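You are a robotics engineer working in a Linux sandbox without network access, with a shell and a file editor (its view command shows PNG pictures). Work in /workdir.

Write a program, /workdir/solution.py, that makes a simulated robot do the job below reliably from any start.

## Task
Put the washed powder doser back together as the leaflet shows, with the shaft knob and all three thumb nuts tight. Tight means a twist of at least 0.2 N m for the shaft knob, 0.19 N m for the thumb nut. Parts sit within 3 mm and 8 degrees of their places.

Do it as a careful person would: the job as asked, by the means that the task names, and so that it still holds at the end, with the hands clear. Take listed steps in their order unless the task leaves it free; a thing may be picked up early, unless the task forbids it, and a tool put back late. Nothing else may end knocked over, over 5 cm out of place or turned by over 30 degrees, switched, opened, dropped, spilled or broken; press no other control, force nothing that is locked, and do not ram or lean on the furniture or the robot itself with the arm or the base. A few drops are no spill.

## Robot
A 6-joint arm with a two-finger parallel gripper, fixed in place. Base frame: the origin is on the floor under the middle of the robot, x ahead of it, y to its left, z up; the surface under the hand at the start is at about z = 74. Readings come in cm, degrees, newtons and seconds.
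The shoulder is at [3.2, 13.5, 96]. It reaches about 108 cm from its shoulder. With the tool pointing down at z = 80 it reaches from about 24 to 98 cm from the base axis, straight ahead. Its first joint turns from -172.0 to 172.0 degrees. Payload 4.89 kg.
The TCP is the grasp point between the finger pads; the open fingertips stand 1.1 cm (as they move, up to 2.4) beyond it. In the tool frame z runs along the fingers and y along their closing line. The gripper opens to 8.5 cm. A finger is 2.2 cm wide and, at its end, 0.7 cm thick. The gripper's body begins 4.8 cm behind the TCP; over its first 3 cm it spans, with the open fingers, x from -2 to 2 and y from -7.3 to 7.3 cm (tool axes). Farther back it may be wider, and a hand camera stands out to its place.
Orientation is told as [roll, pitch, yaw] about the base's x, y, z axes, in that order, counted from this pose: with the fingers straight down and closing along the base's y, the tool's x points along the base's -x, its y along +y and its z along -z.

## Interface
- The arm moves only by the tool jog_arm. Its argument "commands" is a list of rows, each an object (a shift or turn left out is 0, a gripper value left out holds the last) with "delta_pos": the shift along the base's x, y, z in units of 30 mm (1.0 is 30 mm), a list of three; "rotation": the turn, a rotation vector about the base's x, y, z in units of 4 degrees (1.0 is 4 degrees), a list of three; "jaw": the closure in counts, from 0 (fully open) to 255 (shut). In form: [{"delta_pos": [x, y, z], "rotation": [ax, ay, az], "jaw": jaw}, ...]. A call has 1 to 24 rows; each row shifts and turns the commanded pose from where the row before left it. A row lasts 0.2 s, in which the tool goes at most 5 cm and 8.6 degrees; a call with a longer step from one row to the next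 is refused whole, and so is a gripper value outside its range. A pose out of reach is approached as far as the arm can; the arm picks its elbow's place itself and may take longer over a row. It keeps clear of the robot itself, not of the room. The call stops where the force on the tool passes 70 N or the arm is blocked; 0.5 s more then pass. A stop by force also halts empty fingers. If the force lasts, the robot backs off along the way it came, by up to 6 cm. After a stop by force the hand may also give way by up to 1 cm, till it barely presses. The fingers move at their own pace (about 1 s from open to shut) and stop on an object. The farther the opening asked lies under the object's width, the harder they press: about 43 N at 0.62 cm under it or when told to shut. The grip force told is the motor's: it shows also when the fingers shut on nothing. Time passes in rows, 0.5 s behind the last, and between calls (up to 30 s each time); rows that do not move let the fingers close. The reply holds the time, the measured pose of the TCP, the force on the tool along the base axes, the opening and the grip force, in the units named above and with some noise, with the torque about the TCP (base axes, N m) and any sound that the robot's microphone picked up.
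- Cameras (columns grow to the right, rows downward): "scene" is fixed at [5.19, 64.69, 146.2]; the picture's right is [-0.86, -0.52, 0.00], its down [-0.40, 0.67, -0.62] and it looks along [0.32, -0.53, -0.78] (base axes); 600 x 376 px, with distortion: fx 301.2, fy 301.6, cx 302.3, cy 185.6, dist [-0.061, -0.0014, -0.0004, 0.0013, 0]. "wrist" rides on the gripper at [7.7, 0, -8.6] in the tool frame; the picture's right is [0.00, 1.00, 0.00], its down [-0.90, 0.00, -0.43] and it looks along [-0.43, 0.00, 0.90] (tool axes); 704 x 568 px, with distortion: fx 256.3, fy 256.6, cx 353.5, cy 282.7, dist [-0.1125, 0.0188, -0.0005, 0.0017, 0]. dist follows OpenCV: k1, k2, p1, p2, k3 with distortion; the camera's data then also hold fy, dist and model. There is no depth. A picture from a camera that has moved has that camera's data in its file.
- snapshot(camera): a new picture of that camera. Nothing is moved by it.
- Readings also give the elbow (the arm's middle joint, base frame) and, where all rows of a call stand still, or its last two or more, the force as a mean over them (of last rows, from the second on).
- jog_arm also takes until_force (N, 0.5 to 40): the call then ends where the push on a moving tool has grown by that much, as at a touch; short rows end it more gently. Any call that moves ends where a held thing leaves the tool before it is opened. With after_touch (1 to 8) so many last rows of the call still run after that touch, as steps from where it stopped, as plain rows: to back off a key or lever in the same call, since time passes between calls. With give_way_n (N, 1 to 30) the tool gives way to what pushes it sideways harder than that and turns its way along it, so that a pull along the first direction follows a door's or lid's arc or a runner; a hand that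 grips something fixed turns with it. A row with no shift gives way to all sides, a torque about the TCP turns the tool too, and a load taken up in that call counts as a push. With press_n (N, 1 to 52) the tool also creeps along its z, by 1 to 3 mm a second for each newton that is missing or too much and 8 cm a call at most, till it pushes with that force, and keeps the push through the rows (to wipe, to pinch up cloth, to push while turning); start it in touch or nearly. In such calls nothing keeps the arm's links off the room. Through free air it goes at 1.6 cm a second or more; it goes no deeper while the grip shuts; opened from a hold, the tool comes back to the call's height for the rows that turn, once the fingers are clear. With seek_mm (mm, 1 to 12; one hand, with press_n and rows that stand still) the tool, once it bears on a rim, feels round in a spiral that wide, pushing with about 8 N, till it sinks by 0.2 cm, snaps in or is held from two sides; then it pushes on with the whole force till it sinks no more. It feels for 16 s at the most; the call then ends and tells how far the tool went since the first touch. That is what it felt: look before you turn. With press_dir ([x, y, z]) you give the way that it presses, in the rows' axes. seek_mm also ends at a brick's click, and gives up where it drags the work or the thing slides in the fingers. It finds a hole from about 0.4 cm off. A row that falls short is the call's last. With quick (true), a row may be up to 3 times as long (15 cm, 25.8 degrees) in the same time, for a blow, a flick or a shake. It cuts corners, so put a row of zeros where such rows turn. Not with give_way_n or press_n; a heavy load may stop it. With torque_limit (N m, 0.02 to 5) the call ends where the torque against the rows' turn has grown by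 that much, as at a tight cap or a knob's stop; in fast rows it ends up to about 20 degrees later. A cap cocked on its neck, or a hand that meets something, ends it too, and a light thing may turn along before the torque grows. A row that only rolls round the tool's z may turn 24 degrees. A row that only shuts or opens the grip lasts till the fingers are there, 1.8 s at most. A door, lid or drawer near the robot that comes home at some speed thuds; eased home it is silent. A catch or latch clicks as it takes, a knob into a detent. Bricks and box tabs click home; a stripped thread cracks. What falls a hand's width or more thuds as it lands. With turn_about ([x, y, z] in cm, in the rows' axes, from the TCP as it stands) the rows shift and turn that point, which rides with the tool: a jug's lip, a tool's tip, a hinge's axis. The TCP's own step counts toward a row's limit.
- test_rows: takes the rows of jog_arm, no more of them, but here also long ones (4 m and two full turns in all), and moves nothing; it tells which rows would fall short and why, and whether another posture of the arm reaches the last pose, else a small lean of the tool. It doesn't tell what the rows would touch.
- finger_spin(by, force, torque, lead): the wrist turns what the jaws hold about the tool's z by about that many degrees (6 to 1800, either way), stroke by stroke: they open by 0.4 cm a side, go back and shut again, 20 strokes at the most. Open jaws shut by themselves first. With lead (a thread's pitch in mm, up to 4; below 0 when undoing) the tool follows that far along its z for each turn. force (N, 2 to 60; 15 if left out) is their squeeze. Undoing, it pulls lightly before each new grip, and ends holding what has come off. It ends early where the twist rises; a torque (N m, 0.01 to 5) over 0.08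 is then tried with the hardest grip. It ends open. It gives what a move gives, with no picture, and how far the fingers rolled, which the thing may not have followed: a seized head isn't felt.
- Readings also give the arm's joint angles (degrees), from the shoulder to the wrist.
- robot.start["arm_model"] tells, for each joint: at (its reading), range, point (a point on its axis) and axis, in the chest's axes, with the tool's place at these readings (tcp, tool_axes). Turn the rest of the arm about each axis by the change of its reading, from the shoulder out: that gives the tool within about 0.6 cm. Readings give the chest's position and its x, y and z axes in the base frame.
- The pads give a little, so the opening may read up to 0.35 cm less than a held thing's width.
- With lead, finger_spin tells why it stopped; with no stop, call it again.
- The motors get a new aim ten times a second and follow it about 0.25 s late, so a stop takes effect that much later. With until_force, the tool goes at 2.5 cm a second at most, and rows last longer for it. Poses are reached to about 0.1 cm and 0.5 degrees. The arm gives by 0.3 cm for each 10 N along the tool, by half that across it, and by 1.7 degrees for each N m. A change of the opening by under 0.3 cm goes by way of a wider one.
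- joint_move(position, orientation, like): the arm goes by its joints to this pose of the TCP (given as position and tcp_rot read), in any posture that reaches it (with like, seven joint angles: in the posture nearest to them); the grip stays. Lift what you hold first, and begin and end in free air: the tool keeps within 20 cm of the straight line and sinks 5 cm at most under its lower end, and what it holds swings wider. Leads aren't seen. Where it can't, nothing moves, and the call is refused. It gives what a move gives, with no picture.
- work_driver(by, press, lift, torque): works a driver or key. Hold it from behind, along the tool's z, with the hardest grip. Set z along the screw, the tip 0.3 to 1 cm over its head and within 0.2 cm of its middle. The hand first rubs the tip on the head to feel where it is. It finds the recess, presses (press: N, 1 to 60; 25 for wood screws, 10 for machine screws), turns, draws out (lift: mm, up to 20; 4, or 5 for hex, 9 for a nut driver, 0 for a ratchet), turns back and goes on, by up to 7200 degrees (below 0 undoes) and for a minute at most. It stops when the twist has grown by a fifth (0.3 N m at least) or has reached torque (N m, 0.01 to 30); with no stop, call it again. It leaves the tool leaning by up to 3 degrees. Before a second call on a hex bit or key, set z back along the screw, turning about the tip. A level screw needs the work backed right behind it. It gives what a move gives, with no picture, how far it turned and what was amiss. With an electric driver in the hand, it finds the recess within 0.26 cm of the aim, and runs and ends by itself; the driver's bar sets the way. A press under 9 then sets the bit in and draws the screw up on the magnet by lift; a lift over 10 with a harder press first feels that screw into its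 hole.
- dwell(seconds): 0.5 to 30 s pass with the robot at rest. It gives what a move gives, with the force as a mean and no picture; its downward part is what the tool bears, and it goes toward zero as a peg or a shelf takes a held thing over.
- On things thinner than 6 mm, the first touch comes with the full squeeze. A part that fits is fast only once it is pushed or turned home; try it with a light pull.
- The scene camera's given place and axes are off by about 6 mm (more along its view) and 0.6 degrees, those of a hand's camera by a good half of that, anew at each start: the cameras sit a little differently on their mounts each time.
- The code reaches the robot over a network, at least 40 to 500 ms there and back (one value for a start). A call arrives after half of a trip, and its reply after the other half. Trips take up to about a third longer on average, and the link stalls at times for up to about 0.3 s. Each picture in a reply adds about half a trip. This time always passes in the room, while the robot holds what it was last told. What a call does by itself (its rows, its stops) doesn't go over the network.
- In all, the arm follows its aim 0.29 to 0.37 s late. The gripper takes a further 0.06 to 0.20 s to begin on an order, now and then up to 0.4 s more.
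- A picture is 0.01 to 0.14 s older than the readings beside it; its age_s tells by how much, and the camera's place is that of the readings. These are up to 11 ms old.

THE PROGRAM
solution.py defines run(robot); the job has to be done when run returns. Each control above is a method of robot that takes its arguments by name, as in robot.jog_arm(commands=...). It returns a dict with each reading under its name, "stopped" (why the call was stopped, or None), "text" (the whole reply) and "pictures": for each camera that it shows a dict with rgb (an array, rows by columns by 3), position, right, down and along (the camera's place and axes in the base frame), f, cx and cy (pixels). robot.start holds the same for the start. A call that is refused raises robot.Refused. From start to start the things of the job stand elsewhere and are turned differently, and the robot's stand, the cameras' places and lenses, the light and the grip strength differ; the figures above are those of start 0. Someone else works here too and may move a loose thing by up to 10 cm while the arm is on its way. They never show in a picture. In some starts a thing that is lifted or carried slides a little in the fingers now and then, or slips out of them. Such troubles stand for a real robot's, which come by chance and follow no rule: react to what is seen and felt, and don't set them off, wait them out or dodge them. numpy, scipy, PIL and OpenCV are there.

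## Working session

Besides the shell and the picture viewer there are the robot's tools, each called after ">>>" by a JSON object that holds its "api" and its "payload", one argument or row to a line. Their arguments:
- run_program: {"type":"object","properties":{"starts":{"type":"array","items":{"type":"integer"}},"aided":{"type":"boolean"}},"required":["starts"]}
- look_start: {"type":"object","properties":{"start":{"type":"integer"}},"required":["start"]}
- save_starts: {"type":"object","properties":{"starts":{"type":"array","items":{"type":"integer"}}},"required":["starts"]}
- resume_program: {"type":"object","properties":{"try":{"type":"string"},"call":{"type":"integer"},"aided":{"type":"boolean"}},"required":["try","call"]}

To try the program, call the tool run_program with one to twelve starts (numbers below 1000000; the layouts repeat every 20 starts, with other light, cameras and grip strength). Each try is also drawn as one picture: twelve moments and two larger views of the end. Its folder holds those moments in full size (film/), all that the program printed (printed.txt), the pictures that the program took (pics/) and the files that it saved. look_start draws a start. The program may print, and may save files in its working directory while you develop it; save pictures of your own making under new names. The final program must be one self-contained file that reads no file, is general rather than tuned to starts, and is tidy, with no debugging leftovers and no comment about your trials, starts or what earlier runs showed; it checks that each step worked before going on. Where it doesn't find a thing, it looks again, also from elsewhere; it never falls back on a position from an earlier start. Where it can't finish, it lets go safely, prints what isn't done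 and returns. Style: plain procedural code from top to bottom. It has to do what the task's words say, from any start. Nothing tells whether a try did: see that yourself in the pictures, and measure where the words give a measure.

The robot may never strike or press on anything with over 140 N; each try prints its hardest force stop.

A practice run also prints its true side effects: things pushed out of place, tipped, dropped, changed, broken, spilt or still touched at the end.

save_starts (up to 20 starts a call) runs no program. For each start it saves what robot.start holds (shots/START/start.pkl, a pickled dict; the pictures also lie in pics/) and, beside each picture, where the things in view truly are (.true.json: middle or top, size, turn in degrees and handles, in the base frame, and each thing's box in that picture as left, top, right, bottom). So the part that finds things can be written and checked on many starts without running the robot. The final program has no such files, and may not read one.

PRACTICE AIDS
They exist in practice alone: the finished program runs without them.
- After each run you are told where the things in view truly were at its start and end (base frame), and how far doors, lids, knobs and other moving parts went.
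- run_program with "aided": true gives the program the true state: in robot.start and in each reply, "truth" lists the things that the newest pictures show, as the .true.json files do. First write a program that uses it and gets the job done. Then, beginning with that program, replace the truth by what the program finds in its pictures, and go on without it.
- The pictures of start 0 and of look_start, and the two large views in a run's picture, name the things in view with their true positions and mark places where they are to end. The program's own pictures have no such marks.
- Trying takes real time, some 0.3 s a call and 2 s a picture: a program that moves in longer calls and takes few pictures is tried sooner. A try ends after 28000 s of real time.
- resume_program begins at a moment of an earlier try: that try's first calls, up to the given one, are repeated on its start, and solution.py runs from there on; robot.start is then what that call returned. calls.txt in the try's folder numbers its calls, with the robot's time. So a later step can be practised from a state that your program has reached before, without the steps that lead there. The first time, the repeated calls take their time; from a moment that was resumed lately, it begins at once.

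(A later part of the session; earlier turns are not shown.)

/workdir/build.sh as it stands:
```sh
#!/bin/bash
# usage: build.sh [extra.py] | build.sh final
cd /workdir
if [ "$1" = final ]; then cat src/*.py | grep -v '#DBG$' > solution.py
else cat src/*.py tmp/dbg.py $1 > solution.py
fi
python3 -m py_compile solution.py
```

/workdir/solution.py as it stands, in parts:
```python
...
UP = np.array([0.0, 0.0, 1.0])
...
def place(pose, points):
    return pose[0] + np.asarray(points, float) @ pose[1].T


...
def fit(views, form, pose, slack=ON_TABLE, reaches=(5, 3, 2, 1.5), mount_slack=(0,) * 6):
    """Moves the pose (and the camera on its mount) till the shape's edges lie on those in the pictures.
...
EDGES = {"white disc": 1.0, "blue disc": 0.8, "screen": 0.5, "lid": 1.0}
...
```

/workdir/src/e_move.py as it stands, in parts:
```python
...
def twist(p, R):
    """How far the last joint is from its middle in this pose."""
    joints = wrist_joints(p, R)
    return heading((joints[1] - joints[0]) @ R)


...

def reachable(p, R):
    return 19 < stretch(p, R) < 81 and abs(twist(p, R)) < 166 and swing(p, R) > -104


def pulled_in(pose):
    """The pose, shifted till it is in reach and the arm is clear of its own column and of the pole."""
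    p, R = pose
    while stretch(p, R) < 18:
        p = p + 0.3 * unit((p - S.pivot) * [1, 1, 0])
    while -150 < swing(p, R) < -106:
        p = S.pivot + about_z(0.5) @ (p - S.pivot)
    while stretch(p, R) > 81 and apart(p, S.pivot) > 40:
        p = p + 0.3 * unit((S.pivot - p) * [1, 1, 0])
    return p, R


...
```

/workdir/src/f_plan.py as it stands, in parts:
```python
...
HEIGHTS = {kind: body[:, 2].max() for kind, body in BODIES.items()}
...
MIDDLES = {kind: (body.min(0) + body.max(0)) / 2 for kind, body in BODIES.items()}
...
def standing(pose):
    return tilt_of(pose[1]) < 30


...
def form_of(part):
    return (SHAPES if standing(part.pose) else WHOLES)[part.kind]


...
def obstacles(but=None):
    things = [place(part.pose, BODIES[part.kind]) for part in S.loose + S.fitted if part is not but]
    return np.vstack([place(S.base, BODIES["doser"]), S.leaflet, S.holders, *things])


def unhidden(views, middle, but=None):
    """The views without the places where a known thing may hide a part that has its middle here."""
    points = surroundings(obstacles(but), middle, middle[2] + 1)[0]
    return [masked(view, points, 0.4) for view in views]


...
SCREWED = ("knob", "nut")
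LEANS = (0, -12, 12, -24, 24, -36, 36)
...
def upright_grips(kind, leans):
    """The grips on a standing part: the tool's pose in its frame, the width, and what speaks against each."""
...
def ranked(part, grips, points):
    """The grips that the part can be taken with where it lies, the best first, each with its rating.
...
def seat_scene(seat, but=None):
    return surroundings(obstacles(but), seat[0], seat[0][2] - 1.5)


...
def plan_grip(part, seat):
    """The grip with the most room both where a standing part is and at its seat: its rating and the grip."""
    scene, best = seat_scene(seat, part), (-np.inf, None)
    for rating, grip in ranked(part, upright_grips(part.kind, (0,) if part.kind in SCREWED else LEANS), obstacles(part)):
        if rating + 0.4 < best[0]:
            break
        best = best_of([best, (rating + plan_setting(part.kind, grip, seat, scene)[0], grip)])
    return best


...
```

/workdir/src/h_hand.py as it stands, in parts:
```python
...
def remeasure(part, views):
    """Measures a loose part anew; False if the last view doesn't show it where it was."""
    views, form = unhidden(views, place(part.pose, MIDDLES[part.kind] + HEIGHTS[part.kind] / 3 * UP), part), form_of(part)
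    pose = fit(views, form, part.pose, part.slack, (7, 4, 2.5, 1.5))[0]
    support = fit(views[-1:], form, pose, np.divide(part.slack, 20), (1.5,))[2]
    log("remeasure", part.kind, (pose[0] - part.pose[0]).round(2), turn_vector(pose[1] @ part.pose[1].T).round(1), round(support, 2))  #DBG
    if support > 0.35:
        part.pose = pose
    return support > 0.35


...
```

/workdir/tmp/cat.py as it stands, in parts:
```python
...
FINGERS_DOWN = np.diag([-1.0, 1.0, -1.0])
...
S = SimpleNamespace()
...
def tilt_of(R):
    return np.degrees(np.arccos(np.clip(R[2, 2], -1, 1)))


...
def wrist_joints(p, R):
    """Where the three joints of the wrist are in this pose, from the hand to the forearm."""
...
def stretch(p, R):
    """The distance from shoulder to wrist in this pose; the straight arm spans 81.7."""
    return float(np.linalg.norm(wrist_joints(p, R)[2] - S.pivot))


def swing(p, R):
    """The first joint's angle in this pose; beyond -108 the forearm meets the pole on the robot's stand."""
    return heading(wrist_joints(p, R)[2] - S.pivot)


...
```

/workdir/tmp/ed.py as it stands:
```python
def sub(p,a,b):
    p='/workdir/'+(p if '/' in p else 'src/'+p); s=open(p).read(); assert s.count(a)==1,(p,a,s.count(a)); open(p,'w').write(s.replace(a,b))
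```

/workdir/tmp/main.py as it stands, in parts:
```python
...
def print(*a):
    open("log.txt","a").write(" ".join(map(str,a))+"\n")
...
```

View /workdir/start0/pics/000_scene.png

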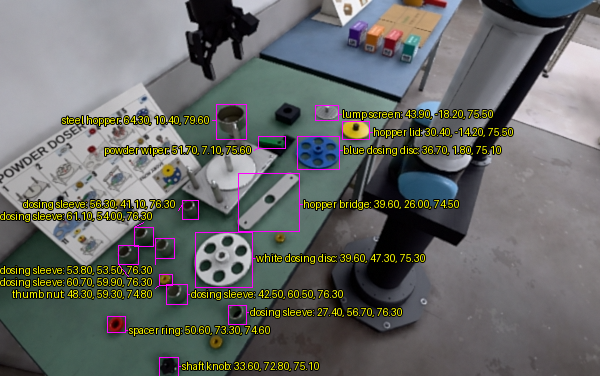

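```bash
cd /workdir; cat > tmp/t80.py <<'E'
exec(open('/workdir/tmp/dev.py').read())
import re
S.pivot=np.array([6.,0,96])
for f in sorted(glob.glob('/workdir/runs/*/trace.txt')):
    for l in open(f):
        if "robot's body" in l or 'blocked' in l:
            p=np.array(json.loads(re.search(r'position: (\[.*?\])',l).group(1))); r=json.loads(re.search(r'tcp_rot: (\[.*?\])',l).group(1))
            j=json.loads(re.search(r'joint angles: (\[.*?\])',l).group(1))
            R=Rotation.from_euler('xyz',r,degrees=True).as_matrix()@FINGERS_DOWN
            W=wrist_joints(p,R)
            print(f.split('/')[-2],l.split()[0],p.round(0),'lean',round(tilt_of(R@FINGERS_DOWN)),'st',round(stretch(p,R),1),'sw',round(swing(p,R)),'W',W.round(0).tolist(),j, 'blocked' in l)
E
python3 tmp/t80.py | cut -c1-230
```

```text
016_start8 417 [45. -4. 89.] lean 35 st 15.3 sw -32 W [[32.0, -0.0, 108.0], [25.0, 4.0, 103.0], [18.0, -7.0, 103.0]] [-32.2, -4.2, 0.0, 159.0, 188.3, 80.3, -14.4] False
022_start11 46 [  9. -52. 106.] lean 112 st 76.3 sw -89 W [[21.0, -71.0, 97.0], [21.0, -75.0, 106.0], [7.0, -76.0, 106.0]] [-89.0, 62.4, 0.0, 42.0, -10.4, 116.8, 11.7] False
022_start11 56 [  4. -44.  92.] lean 0 st 37.4 sw -110 W [[4.0, -44.0, 116.0], [7.0, -34.0, 116.0], [-5.0, -29.0, 116.0]] [-110.6, -1.1, 0.0, 125.9, 124.8, 89.8, 63.5] False
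022_start11 65 [  4. -43.  92.] lean 0 st 37.3 sw -110 W [[4.0, -43.0, 116.0], [7.0, -34.0, 116.0], [-5.0, -29.0, 116.0]] [-110.6, -1.2, 0.0, 125.9, 124.7, 89.9, 62.1] False
022_start11 74 [  4. -44.  92.] lean 0 st 37.4 sw -110 W [[4.0, -44.0, 116.0], [8.0, -34.0, 116.0], [-5.0, -30.0, 116.0]] [-110.5, -1.1, 0.0, 125.8, 124.8, 89.9, 59.0] False
022_start11 83 [  4. -43.  92.] lean 0 st 37.3 sw -110 W [[4.0, -43.0, 116.0], [7.0, -34.0, 116.0], [-5.0, -29.0, 116.0]] [-110.6, -1.0, 0.0, 125.8, 124.8, 89.8, 58.5] False
022_start11 92 [  4. -43.  92.] lean 0 st 37.3 sw -110 W [[4.0, -43.0, 116.0], [8.0, -34.0, 116.0], [-5.0, -30.0, 116.0]] [-110.2, -1.1, 0.0, 125.9, 124.6, 90.2, 66.6] False
022_start11 101 [  4. -43.  92.] lean 0 st 37.3 sw -110 W [[4.0, -43.0, 116.0], [7.0, -34.0, 116.0], [-5.0, -29.0, 116.0]] [-110.6, -1.3, 0.0, 125.8, 124.5, 89.8, 58.4] False
022_start11 110 [  4. -44.  92.] lean 0 st 37.3 sw -110 W [[4.0, -44.0, 116.0], [7.0, -34.0, 116.0], [-5.0, -30.0, 116.0]] [-110.6, -0.9, 0.0, 125.8, 124.9, 90.1, 59.8] False
022_start11 119 [  4. -43.  92.] lean 0 st 37.3 sw -110 W [[4.0, -43.0, 116.0], [8.0, -34.0, 116.0], [-5.0, -29.0, 116.0]] [-110.5, -1.3, 0.0, 125.9, 124.7, 89.9, 61.2] False
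022_start11 128 [  4. -43.  92.] lean 0 st 37.3 sw -110 W [[4.0, -43.0, 116.0], [8.0, -34.0, 116.0], [-5.0, -29.0, 116.0]] [-110.4, -1.1, 0.0, 126.0, 124.9, 90.2, 67.0] False
022_start11 141 [ 10. -51. 104.] lean 110 st 70.5 sw -81 W [[29.0, -62.0, 95.0], [30.0, -67.0, 104.0], [17.0, -69.0, 104.0]] [-81.1, 54.5, 0.0, 60.8, -5.8, 137.2, 24.8] False
022_start11 162 [  4. -43.  92.] lean 0 st 37.6 sw -110 W [[4.0, -44.0, 116.0], [7.0, -34.0, 117.0], [-5.0, -30.0, 117.0]] [-110.6, -1.3, 0.0, 125.4, 123.9, 90.0, 55.5] False
022_start11 171 [  4. -43.  92.] lean 0 st 37.3 sw -110 W [[4.0, -43.0, 116.0], [8.0, -34.0, 116.0], [-5.0, -29.0, 116.0]] [-110.4, -1.3, 0.0, 125.9, 124.8, 89.8, 60.5] False
022_start11 180 [  4. -44.  92.] lean 0 st 37.5 sw -111 W [[4.0, -44.0, 116.0], [7.0, -34.0, 116.0], [-5.0, -30.0, 116.0]] [-110.7, -1.2, 0.0, 125.6, 124.3, 89.6, 56.5] False
022_start11 189 [  4. -43.  92.] lean 0 st 37.3 sw -110 W [[4.0, -43.0, 116.0], [8.0, -34.0, 116.0], [-5.0, -29.0, 116.0]] [-110.5, -1.4, 0.0, 125.8, 124.6, 90.0, 59.7] False
022_start11 198 [  4. -43.  92.] lean 0 st 37.4 sw -110 W [[4.0, -43.0, 116.0], [8.0, -34.0, 116.0], [-5.0, -29.0, 116.0]] [-110.6, -1.5, 0.0, 125.7, 124.2, 89.9, 59.6] False
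022_start11 207 [  4. -43.  92.] lean 0 st 37.2 sw -110 W [[4.0, -43.0, 116.0], [7.0, -34.0, 116.0], [-5.0, -29.0, 116.0]] [-110.6, -1.0, 0.0, 126.0, 124.9, 89.9, 63.1] False
022_start11 216 [  4. -43.  92.] lean 0 st 37.4 sw -110 W [[4.0, -43.0, 116.0], [8.0, -34.0, 116.0], [-5.0, -29.0, 116.0]] [-110.5, -1.3, 0.0, 125.8, 124.5, 90.0, 59.7] False
022_start11 225 [  4. -43.  92.] lean 0 st 37.4 sw -110 W [[4.0, -43.0, 116.0], [8.0, -34.0, 116.0], [-5.0, -29.0, 116.0]] [-110.4, -1.3, 0.0, 125.7, 124.4, 90.0, 57.6] False
022_start11 234 [  4. -43.  92.] lean 0 st 37.2 sw -110 W [[4.0, -43.0, 116.0], [8.0, -34.0, 116.0], [-5.0, -29.0, 116.0]] [-110.5, -1.2, 0.0, 126.0, 124.9, 89.9, 57.7] False
022_start11 292 [  5. -43.  92.] lean 0 st 36.7 sw -110 W [[5.0, -43.0, 116.0], [8.0, -34.0, 116.0], [-4.0, -29.0, 116.0]] [-109.8, -1.4, 0.0, 126.8, 125.4, 89.8, 87.5] False
022_start11 301 [  5. -43.  91.] lean 0 st 36.6 sw -110 W [[5.0, -43.0, 116.0], [8.0, -34.0, 116.0], [-4.0, -29.0, 116.0]] [-110.0, -1.4, 0.0, 127.0, 125.5, 89.8, 87.3] False
022_start11 310 [  5. -43.  91.] lean 0 st 36.4 sw -110 W [[5.0, -43.0, 116.0], [8.0, -33.0, 116.0], [-4.0, -29.0, 116.0]] [-109.7, -1.5, 0.0, 127.2, 125.8, 90.0, 86.8] False
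022_start11 319 [  5. -43.  92.] lean 0 st 36.7 sw -110 W [[5.0, -43.0, 116.0], [8.0, -34.0, 116.0], [-4.0, -29.0, 116.0]] [-109.9, -1.4, 0.0, 126.8, 125.1, 89.7, 87.7] False
022_start11 328 [  5. -43.  92.] lean 0 st 36.6 sw -110 W [[5.0, -43.0, 116.0], [8.0, -33.0, 116.0], [-4.0, -29.0, 116.0]] [-109.8, -1.6, 0.0, 127.1, 125.5, 90.0, 86.7] False
022_start11 337 [  5. -43.  91.] lean 0 st 36.6 sw -110 W [[5.0, -43.0, 116.0], [8.0, -34.0, 116.0], [-5.0, -29.0, 116.0]] [-110.0, -1.2, 0.0, 126.9, 125.7, 89.8, 86.5] False
022_start11 346 [  5. -43.  91.] lean 0 st 36.4 sw -110 W [[5.0, -43.0, 116.0], [8.0, -33.0, 116.0], [-4.0, -29.0, 116.0]] [-109.7, -1.4, 0.0, 127.2, 126.0, 89.9, 87.0] False
022_start11 355 [  5. -43.  91.] lean 0 st 36.6 sw -110 W [[5.0, -43.0, 116.0], [8.0, -34.0, 116.0], [-5.0, -29.0, 116.0]] [-110.0, -1.2, 0.0, 127.0, 125.7, 89.8, 85.8] False
022_start11 364 [  5. -43.  91.] lean 0 st 36.6 sw -110 W [[5.0, -43.0, 116.0], [8.0, -34.0, 116.0], [-4.0, -29.0, 116.0]] [-109.8, -1.4, 0.0, 127.1, 125.7, 89.9, 86.9] False
022_start11 391 [  5. -43.  91.] lean 0 st 36.7 sw -110 W [[5.0, -43.0, 116.0], [8.0, -34.0, 116.0], [-4.0, -29.0, 116.0]] [-109.9, -1.2, 0.0, 126.9, 125.7, 90.0, 86.0] False
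022_start11 400 [  5. -43.  92.] lean 0 st 36.8 sw -110 W [[5.0, -43.0, 116.0], [8.0, -34.0, 116.0], [-5.0, -29.0, 116.0]] [-110.0, -1.4, 0.0, 126.7, 125.5, 89.7, 85.2] False
022_start11 409 [  5. -43.  92.] lean 0 st 36.6 sw -110 W [[5.0, -43.0, 116.0], [8.0, -34.0, 116.0], [-4.0, -29.0, 116.0]] [-109.9, -1.5, 0.0, 126.9, 125.3, 89.9, 86.1] False
022_start11 418 [  5. -43.  91.] lean 0 st 36.8 sw -110 W [[5.0, -43.0, 116.0], [8.0, -34.0, 116.0], [-5.0, -29.0, 116.0]] [-110.0, -1.2, 0.0, 126.8, 125.5, 90.0, 87.4] False
022_start11 427 [  5. -43.  91.] lean 0 st 36.8 sw -110 W [[5.0, -43.0, 116.0], [8.0, -34.0, 116.0], [-4.0, -29.0, 116.0]] [-109.9, -1.2, 0.0, 126.7, 125.2, 89.9, 88.1] False
022_start11 436 [  5. -43.  92.] lean 0 st 36.7 sw -110 W [[5.0, -43.0, 116.0], [8.0, -34.0, 116.0], [-4.0, -29.0, 116.0]] [-109.8, -1.4, 0.0, 126.8, 125.5, 89.8, 85.1] False
022_start11 445 [  5. -43.  91.] lean 0 st 36.7 sw -110 W [[5.0, -43.0, 116.0], [8.0, -34.0, 116.0], [-5.0, -29.0, 116.0]] [-110.0, -1.1, 0.0, 126.9, 125.8, 89.9, 86.3] False
022_start11 454 [  5. -43.  91.] lean 0 st 36.6 sw -110 W [[5.0, -43.0, 116.0], [8.0, -34.0, 116.0], [-4.0, -29.0, 116.0]] [-109.9, -1.3, 0.0, 127.1, 125.6, 90.0, 86.3] False
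022_start11 463 [  5. -43.  92.] lean 0 st 36.6 sw -109 W [[5.0, -43.0, 116.0], [8.0, -34.0, 116.0], [-4.0, -29.0, 116.0]] [-109.6, -1.5, 0.0, 127.0, 125.6, 90.3, 86.8] False
022_start11 465 [  5. -43.  92.] lean 0 st 36.7 sw -110 W [[5.0, -43.0, 116.0], [8.0, -34.0, 116.0], [-4.0, -29.0, 116.0]] [-109.7, -1.5, 0.0, 126.9, 125.5, 90.2, 86.7] False
022_start14 78 [ 16. -59.  98.] lean 41 st 53.5 sw -109 W [[-0.0, -59.0, 117.0], [3.0, -50.0, 119.0], [-10.0, -45.0, 119.0]] [-109.1, 17.5, 0.0, 98.3, 99.9, 51.8, 8.0] False
022_start2 71 [ 31. -58. 103.] lean 99 st 78.9 sw -60 W [[55.0, -58.0, 100.0], [57.0, -60.0, 109.0], [45.0, -67.0, 109.0]] [-59.7, 65.9, 0.0, 30.4, -10.9, 148.9, 23.6] FalseTraceback (most recent call last):
  File "/workdir/tmp/t80.py", line 7, in <module>
    p=np.array(json.loads(re.search(r'position: (\[.*?\])',l).group(1))); r=json.loads(re.search(r'tcp_rot: (\[.*?\])',l).group(1))
                          ^^^^^^^^^^^^^^^^^^^^^^^^^^^^^^^^^^^^^^^^^
AttributeError: 'NoneType' object has no attribute 'group'
```

```bash
cd /workdir; sed -i "s/        if \"robot's body\" in l or 'blocked' in l:/        if (\"robot's body\" in l or 'blocked' in l) and 'position' in l and '022_start11' not in f:/" tmp/t80.py; python3 tmp/t80.py | cut -c1-230; grep -h "robot's body" runs/*/trace.txt | grep -v position | cut -c1-300 | head -3
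```

```text
016_start8 417 [45. -4. 89.] lean 35 st 15.3 sw -32 W [[32.0, -0.0, 108.0], [25.0, 4.0, 103.0], [18.0, -7.0, 103.0]] [-32.2, -4.2, 0.0, 159.0, 188.3, 80.3, -14.4] False
022_start14 78 [ 16. -59.  98.] lean 41 st 53.5 sw -109 W [[-0.0, -59.0, 117.0], [3.0, -50.0, 119.0], [-10.0, -45.0, 119.0]] [-109.1, 17.5, 0.0, 98.3, 99.9, 51.8, 8.0] False
022_start2 71 [ 31. -58. 103.] lean 99 st 78.9 sw -60 W [[55.0, -58.0, 100.0], [57.0, -60.0, 109.0], [45.0, -67.0, 109.0]] [-59.7, 65.9, 0.0, 30.4, -10.9, 148.9, 23.6] False
024_start11 41 [ 41. -21.  98.] lean 55 st 15.3 sw -82 W [[22.0, -17.0, 112.0], [20.0, -8.0, 108.0], [7.0, -10.0, 108.0]] [-82.8, -28.2, 0.0, 159.0, 155.6, 39.3, -130.9] False
025_start8 95 [47.  9. 92.] lean 48 st 15.0 sw -8 W [[29.0, 10.0, 108.0], [22.0, 11.0, 101.0], [20.0, -2.0, 101.0]] [-8.3, 4.2, 0.0, 159.5, 212.1, 86.2, -7.4] False
026_start8 78 [ 16. -51.  81.] lean 80 st 53.0 sw -69 W [[39.0, -49.0, 86.0], [38.0, -45.0, 94.0], [25.0, -49.0, 94.0]] [-68.9, 45.0, 0.0, 99.4, 84.6, 159.6, -28.7] True
026_start8 126 [ 11. -44.  82.] lean 57 st 20.9 sw -91 W [[19.0, -25.0, 95.0], [19.0, -19.0, 87.0], [6.0, -19.0, 87.0]] [-91.2, 49.0, 0.0, 150.7, 255.0, 107.9, -96.7] False
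026_start8 239 [ 11. -44.  82.] lean 57 st 21.1 sw -90 W [[19.0, -25.0, 95.0], [19.0, -19.0, 87.0], [6.0, -19.0, 87.0]] [-90.5, 48.8, 0.0, 150.5, 254.6, 109.2, -96.7] False
026_start8 289 [ 18. -75.  89.] lean 80 st 63.1 sw -74 W [[37.0, -60.0, 93.0], [36.0, -56.0, 84.0], [23.0, -60.0, 84.0]] [-74.3, 63.3, 0.0, 78.9, 208.4, 154.8, -157.9] True
026_start8 344 [ 10. -48.  79.] lean 50 st 22.1 sw -104 W [[12.0, -29.0, 95.0], [14.0, -23.0, 87.0], [1.0, -19.0, 87.0]] [-104.6, 48.0, 0.0, 149.1, 246.7, 83.6, -5.4] False
2 test_rows 24 {} would fall short: row 1, 2, 3, 4, 5, 6, 7, 8, 9, 10, 11, 12, 13, 14, 15, 16, 17, 18, 19, 20, 21, 22, 23, 24 (row 1: the arm would meet the robot's body; short by 43.2 cm and 41.0 degrees; no clear posture reaches the last pose from here)
3 test_rows 24 {} would fall short: row 1, 2, 3, 4, 5, 6, 7, 8, 9, 10, 11, 12, 13, 14, 15, 16, 17, 18, 19, 20, 21, 22, 23, 24 (row 1: the arm would meet the robot's body; short by 43.2 cm and 41.0 degrees; no clear posture reaches the last pose from here)
4 test_rows 24 {} would fall short: row 1, 2, 3, 4, 5, 6, 7, 8, 9, 10, 11, 12, 13, 14, 15, 16, 17, 18, 19, 20, 21, 22, 23, 24 (row 1: the arm would meet the robot's body; short by 43.2 cm and 41.0 degrees; no clear posture reaches the last pose from here)
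```

```bash
cd /workdir; cp -r src old/src_7; cat > tmp/e80.py <<'E'
exec(open('/workdir/tmp/ed.py').read())
sub('e_move.py','''def reachable(p, R):
    return 19 < stretch(p, R) < 81 and abs(twist(p, R)) < 166 and swing(p, R) > -104
''','''def leeway(p, R):
    """How much nearer the wrist may come to the shoulder; under the shoulder's level the stand is in its way."""
    offset = wrist_joints(p, R)[2] - S.pivot
    return np.linalg.norm(offset) - 18 + min(0, offset[2])


def reachable(p, R):
    return leeway(p, R) > 1 and stretch(p, R) < 81 and abs(twist(p, R)) < 166 and swing(p, R) > -104
''')
sub('e_move.py','''    while stretch(p, R) < 18:
''','''    while leeway(p, R) < 0:
''')
sub('h_hand.py','''    views, form = unhidden(views, place(part.pose, MIDDLES[part.kind] + HEIGHTS[part.kind] / 3 * UP), part), form_of(part)
    pose = fit(views, form, part.pose, part.slack, (7, 4, 2.5, 1.5))[0]
''','''    views = unhidden(views, place(part.pose, MIDDLES[part.kind] + HEIGHTS[part.kind] / 3 * UP), part)
    form, least = form_of(part), 0.2 if part.kind in EDGES and not standing(part.pose) else 0.35
    pose = fit(views, form, part.pose, part.slack, (7, 4, 2.5, 1.5))[0]
''')
sub('h_hand.py','''    if support > 0.35:
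        part.pose = pose
    return support > 0.35
''','''    if support > least:
        part.pose = pose
    return support > least
''')
sub('f_plan.py','''    scene, best = seat_scene(seat, part), (-np.inf, None)
    for rating, grip in ranked(part, upright_grips(part.kind, (0,) if part.kind in SCREWED else LEANS), obstacles(part)):
''','''    scene, best = seat_scene(seat, part), (-np.inf, None)
    grips = upright_grips(part.kind, (0,) if part.kind in SCREWED else LEANS)
    for rating, grip in ranked(part, grips, obstacles(part)):
''')
E
python3 tmp/e80.py; tail -c 200 src/j_search.py | cat -A | tail -3; printf '\n\n' >> src/j_search.py; ./build.sh final; awk 'length>120{print FILENAME": "FNR": "length}' solution.py; python3 -m pyflakes solution.py 2>&1 | head; python3 - <<'E'
import re,ast
s=open('/workdir/solution.py').read(); t=ast.parse(s)
names=[]
for n in t.body:
    if isinstance(n,(ast.FunctionDef,ast.ClassDef)): names.append(n.name)
    elif isinstance(n,ast.Assign):
        for tg in n.targets:
            for x in ast.walk(tg):
                if isinstance(x,ast.Name): names.append(x.id)
for n in names:
    if len(re.findall(r'\b'+n+r'\b',s))<2: print('unused',n)
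import collections
print([k for k,v in collections.Counter(names).items() if v>1])
print(len(s.splitlines()))
print([i for i,l in enumerate(s.splitlines()) if l.startswith('# ---')])
E
grep -n -B3 -A1 '^# ---' solution.py | head -80
```

```text
    if not any(missed(kind) for kind in ("knob", "wiper")):$
        map_holders(views)$
    log("missed", {kind: missed(kind) for kind in COUNTS if missed(kind)})  #DBG$
python3.13: No module named pyflakes
unused run
[]
2068
[28, 92, 244, 477, 690, 859, 1052, 1144, 1187, 1345, 1408, 1499, 1676, 1769, 1900]
26-    """A step didn't go as planned."""
27-
28-
29:# ---------------------------------------------------------------- geometry
30-
--
90-    return np.array([[a, b, c] for a in x for b in y for c in z], float)
91-
92-
93:# ---------------------------------------------------------------- pictures
94-
--
242-    return best
243-
244-
245:# ---------------------------------------------------------------- shapes, and fitting them to pictures
246-
--
475-    return nudged(pose, state), S.mount + state[6:12], support, len(weights)
476-
477-
478:# ---------------------------------------------------------------- finding the parts
479-
--
688-    return COUNTS[kind] - sum(part.kind == kind for part in S.loose + S.fitted + [S.held] if part)
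689-
690-
691:# ---------------------------------------------------------------- the arm
692-
--
857-    return np.array(point, float) - R @ CAMERA_IN_TOOL, R
858-
859-
860:# ---------------------------------------------------------------- room for the gripper
861-
--
1050-    return max(options, key=lambda option: option[0], default=(-np.inf, None))
1051-
1052-
1053:# ---------------------------------------------------------------- choosing a grip
1054-
--
1142-    return 0 * UP
1143-
1144-
1145:# ---------------------------------------------------------------- where the parts belong
1146-
--
1185-        "bridge": level_pose(*HOPPER_SEAT, 11.2, 90), "hopper": level_pose(*HOPPER_SEAT, 9.4)}[kind])
1186-
1187-
1188:# ---------------------------------------------------------------- righting a part, or bringing it within reach
1189-
--
1343-    return rating, grip, pose
1344-
1345-
1346:# ---------------------------------------------------------------- getting about
1347-
--
1406-    return [shoot(point + about_z(yaw) @ (-0.45 * height, 0, height), yaw) for yaw in yaws]
1407-
1408-
1409:# ---------------------------------------------------------------- taking and leaving a part
1410-
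--
1497-        raise Hitch("it didn't stay where it was set down")
1498-
1499-
1500:# ---------------------------------------------------------------- looking for what has moved or fallen
1501-
--
1674-        map_holders(views)
1675-
1676-
1677:# ---------------------------------------------------------------- screwing
1678-
--
1767-        raise Hitch("it doesn't get tight")
1768-
```

```bash
cd /workdir; cat tmp/t11.py | head -30; ./build.sh; tail -5 solution.py; nproc
```

```text
exec(open('/workdir/tmp/dev.py').read())
for i in map(int,sys.argv[1:]):
    vars(S).update(pickle.load(open(f'tmp/S{i}.pkl','rb'))); S.held=None; upgrade(); cap()
    s=f'start {i}'
    for kind in ORDER:
        t0=time.time(); seat=seat_of(kind)
        if kind in ('white disc','blue disc'):
            def take(p,g): global s,cur; cur=p; s+=f' | EARLY {p.kind} before {kind} lean {tilt_of(compose(p.pose,g.pose)[1]@FINGERS_DOWN):.0f} w{g.width:.1f} c{g.cost:.2f} [{LL}]'
            def lay_down(pose): cur.pose=pose
            def log(*a): global LL; LL=a[2:]
            while make_room(): pass
            s+=f' ({time.time()-t0:.0f}s)'
        for rep in range(4):
            parts=[p for p in S.loose if p.kind==kind]; best=(-np.inf,None,None)
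            for p in parts:
                if standing(p.pose) and best[0]<1: best=best_of([best,(*plan_grip(p,seat),p)])
            r,g,p=best
            if r<0:
                d=best_of((*plan_detour(p,seat),p) for p in parts)
                s+=f' | {kind} r{r:.2f} DETOUR {d[0]:.2f}'
                if d[0]>r+1:
                    _,g,pose,p=d
                    s+=f' lean {tilt_of(compose(p.pose,g.pose)[1]@FINGERS_DOWN):.0f}->{tilt_of(compose(pose,g.pose)[1]@FINGERS_DOWN):.0f} to {place(invert(S.base),pose[0]).round(0)} tilt {tilt_of(pose[1]):.0f} c{g.cost:.2f} {time.time()-t0:.1f}s'
                    p.pose=normalised(kind,pose); continue
            break
        if g is None: s+=f' {kind}:NONE'; p=parts[0]
        else:
            lean=tilt_of(g.pose[1]@FINGERS_DOWN); w=way_out(p)
            if r<0.8 or lean>1 or w.any() or tilt_of(seat[1])>0.1: s+=f' | {kind}: r{r:.2f} lean{lean:.0f} out{np.linalg.norm(w):.1f} seat{tilt_of(seat[1]):.1f} {time.time()-t0:.1f}s'
        p.pose=seat
MAIN = [run]
def run(robot):
    try: MAIN[0](Spy(robot))
    except Exception:
        log("EXC", traceback.format_exc()); print(traceback.format_exc()[-400:])
2
```

```bash
cd /workdir; time timeout 500 python3 tmp/t11.py 0 3 8 11 2>&1 | cut -c1-700
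```

```text
start 0 (2s) | sleeve: r1.01 lean12 out0.0 seat0.0 8.5s (2s) | blue disc: r1.13 lean12 out0.0 seat0.0 2.4s | hopper: r1.25 lean0 out0.8 seat0.0 2.4s | lid: r1.15 lean12 out0.0 seat0.0 0.6s
Traceback (most recent call last):
  File "/workdir/tmp/t11.py", line 3, in <module>
    vars(S).update(pickle.load(open(f'tmp/S{i}.pkl','rb'))); S.held=None; upgrade(); cap()
                               ~~~~^^^^^^^^^^^^^^^^^^^^^^
FileNotFoundError: [Errno 2] No such file or directory: 'tmp/S3.pkl'
real	0m39.312s
user	0m39.388s
sys	0m0.119s
```

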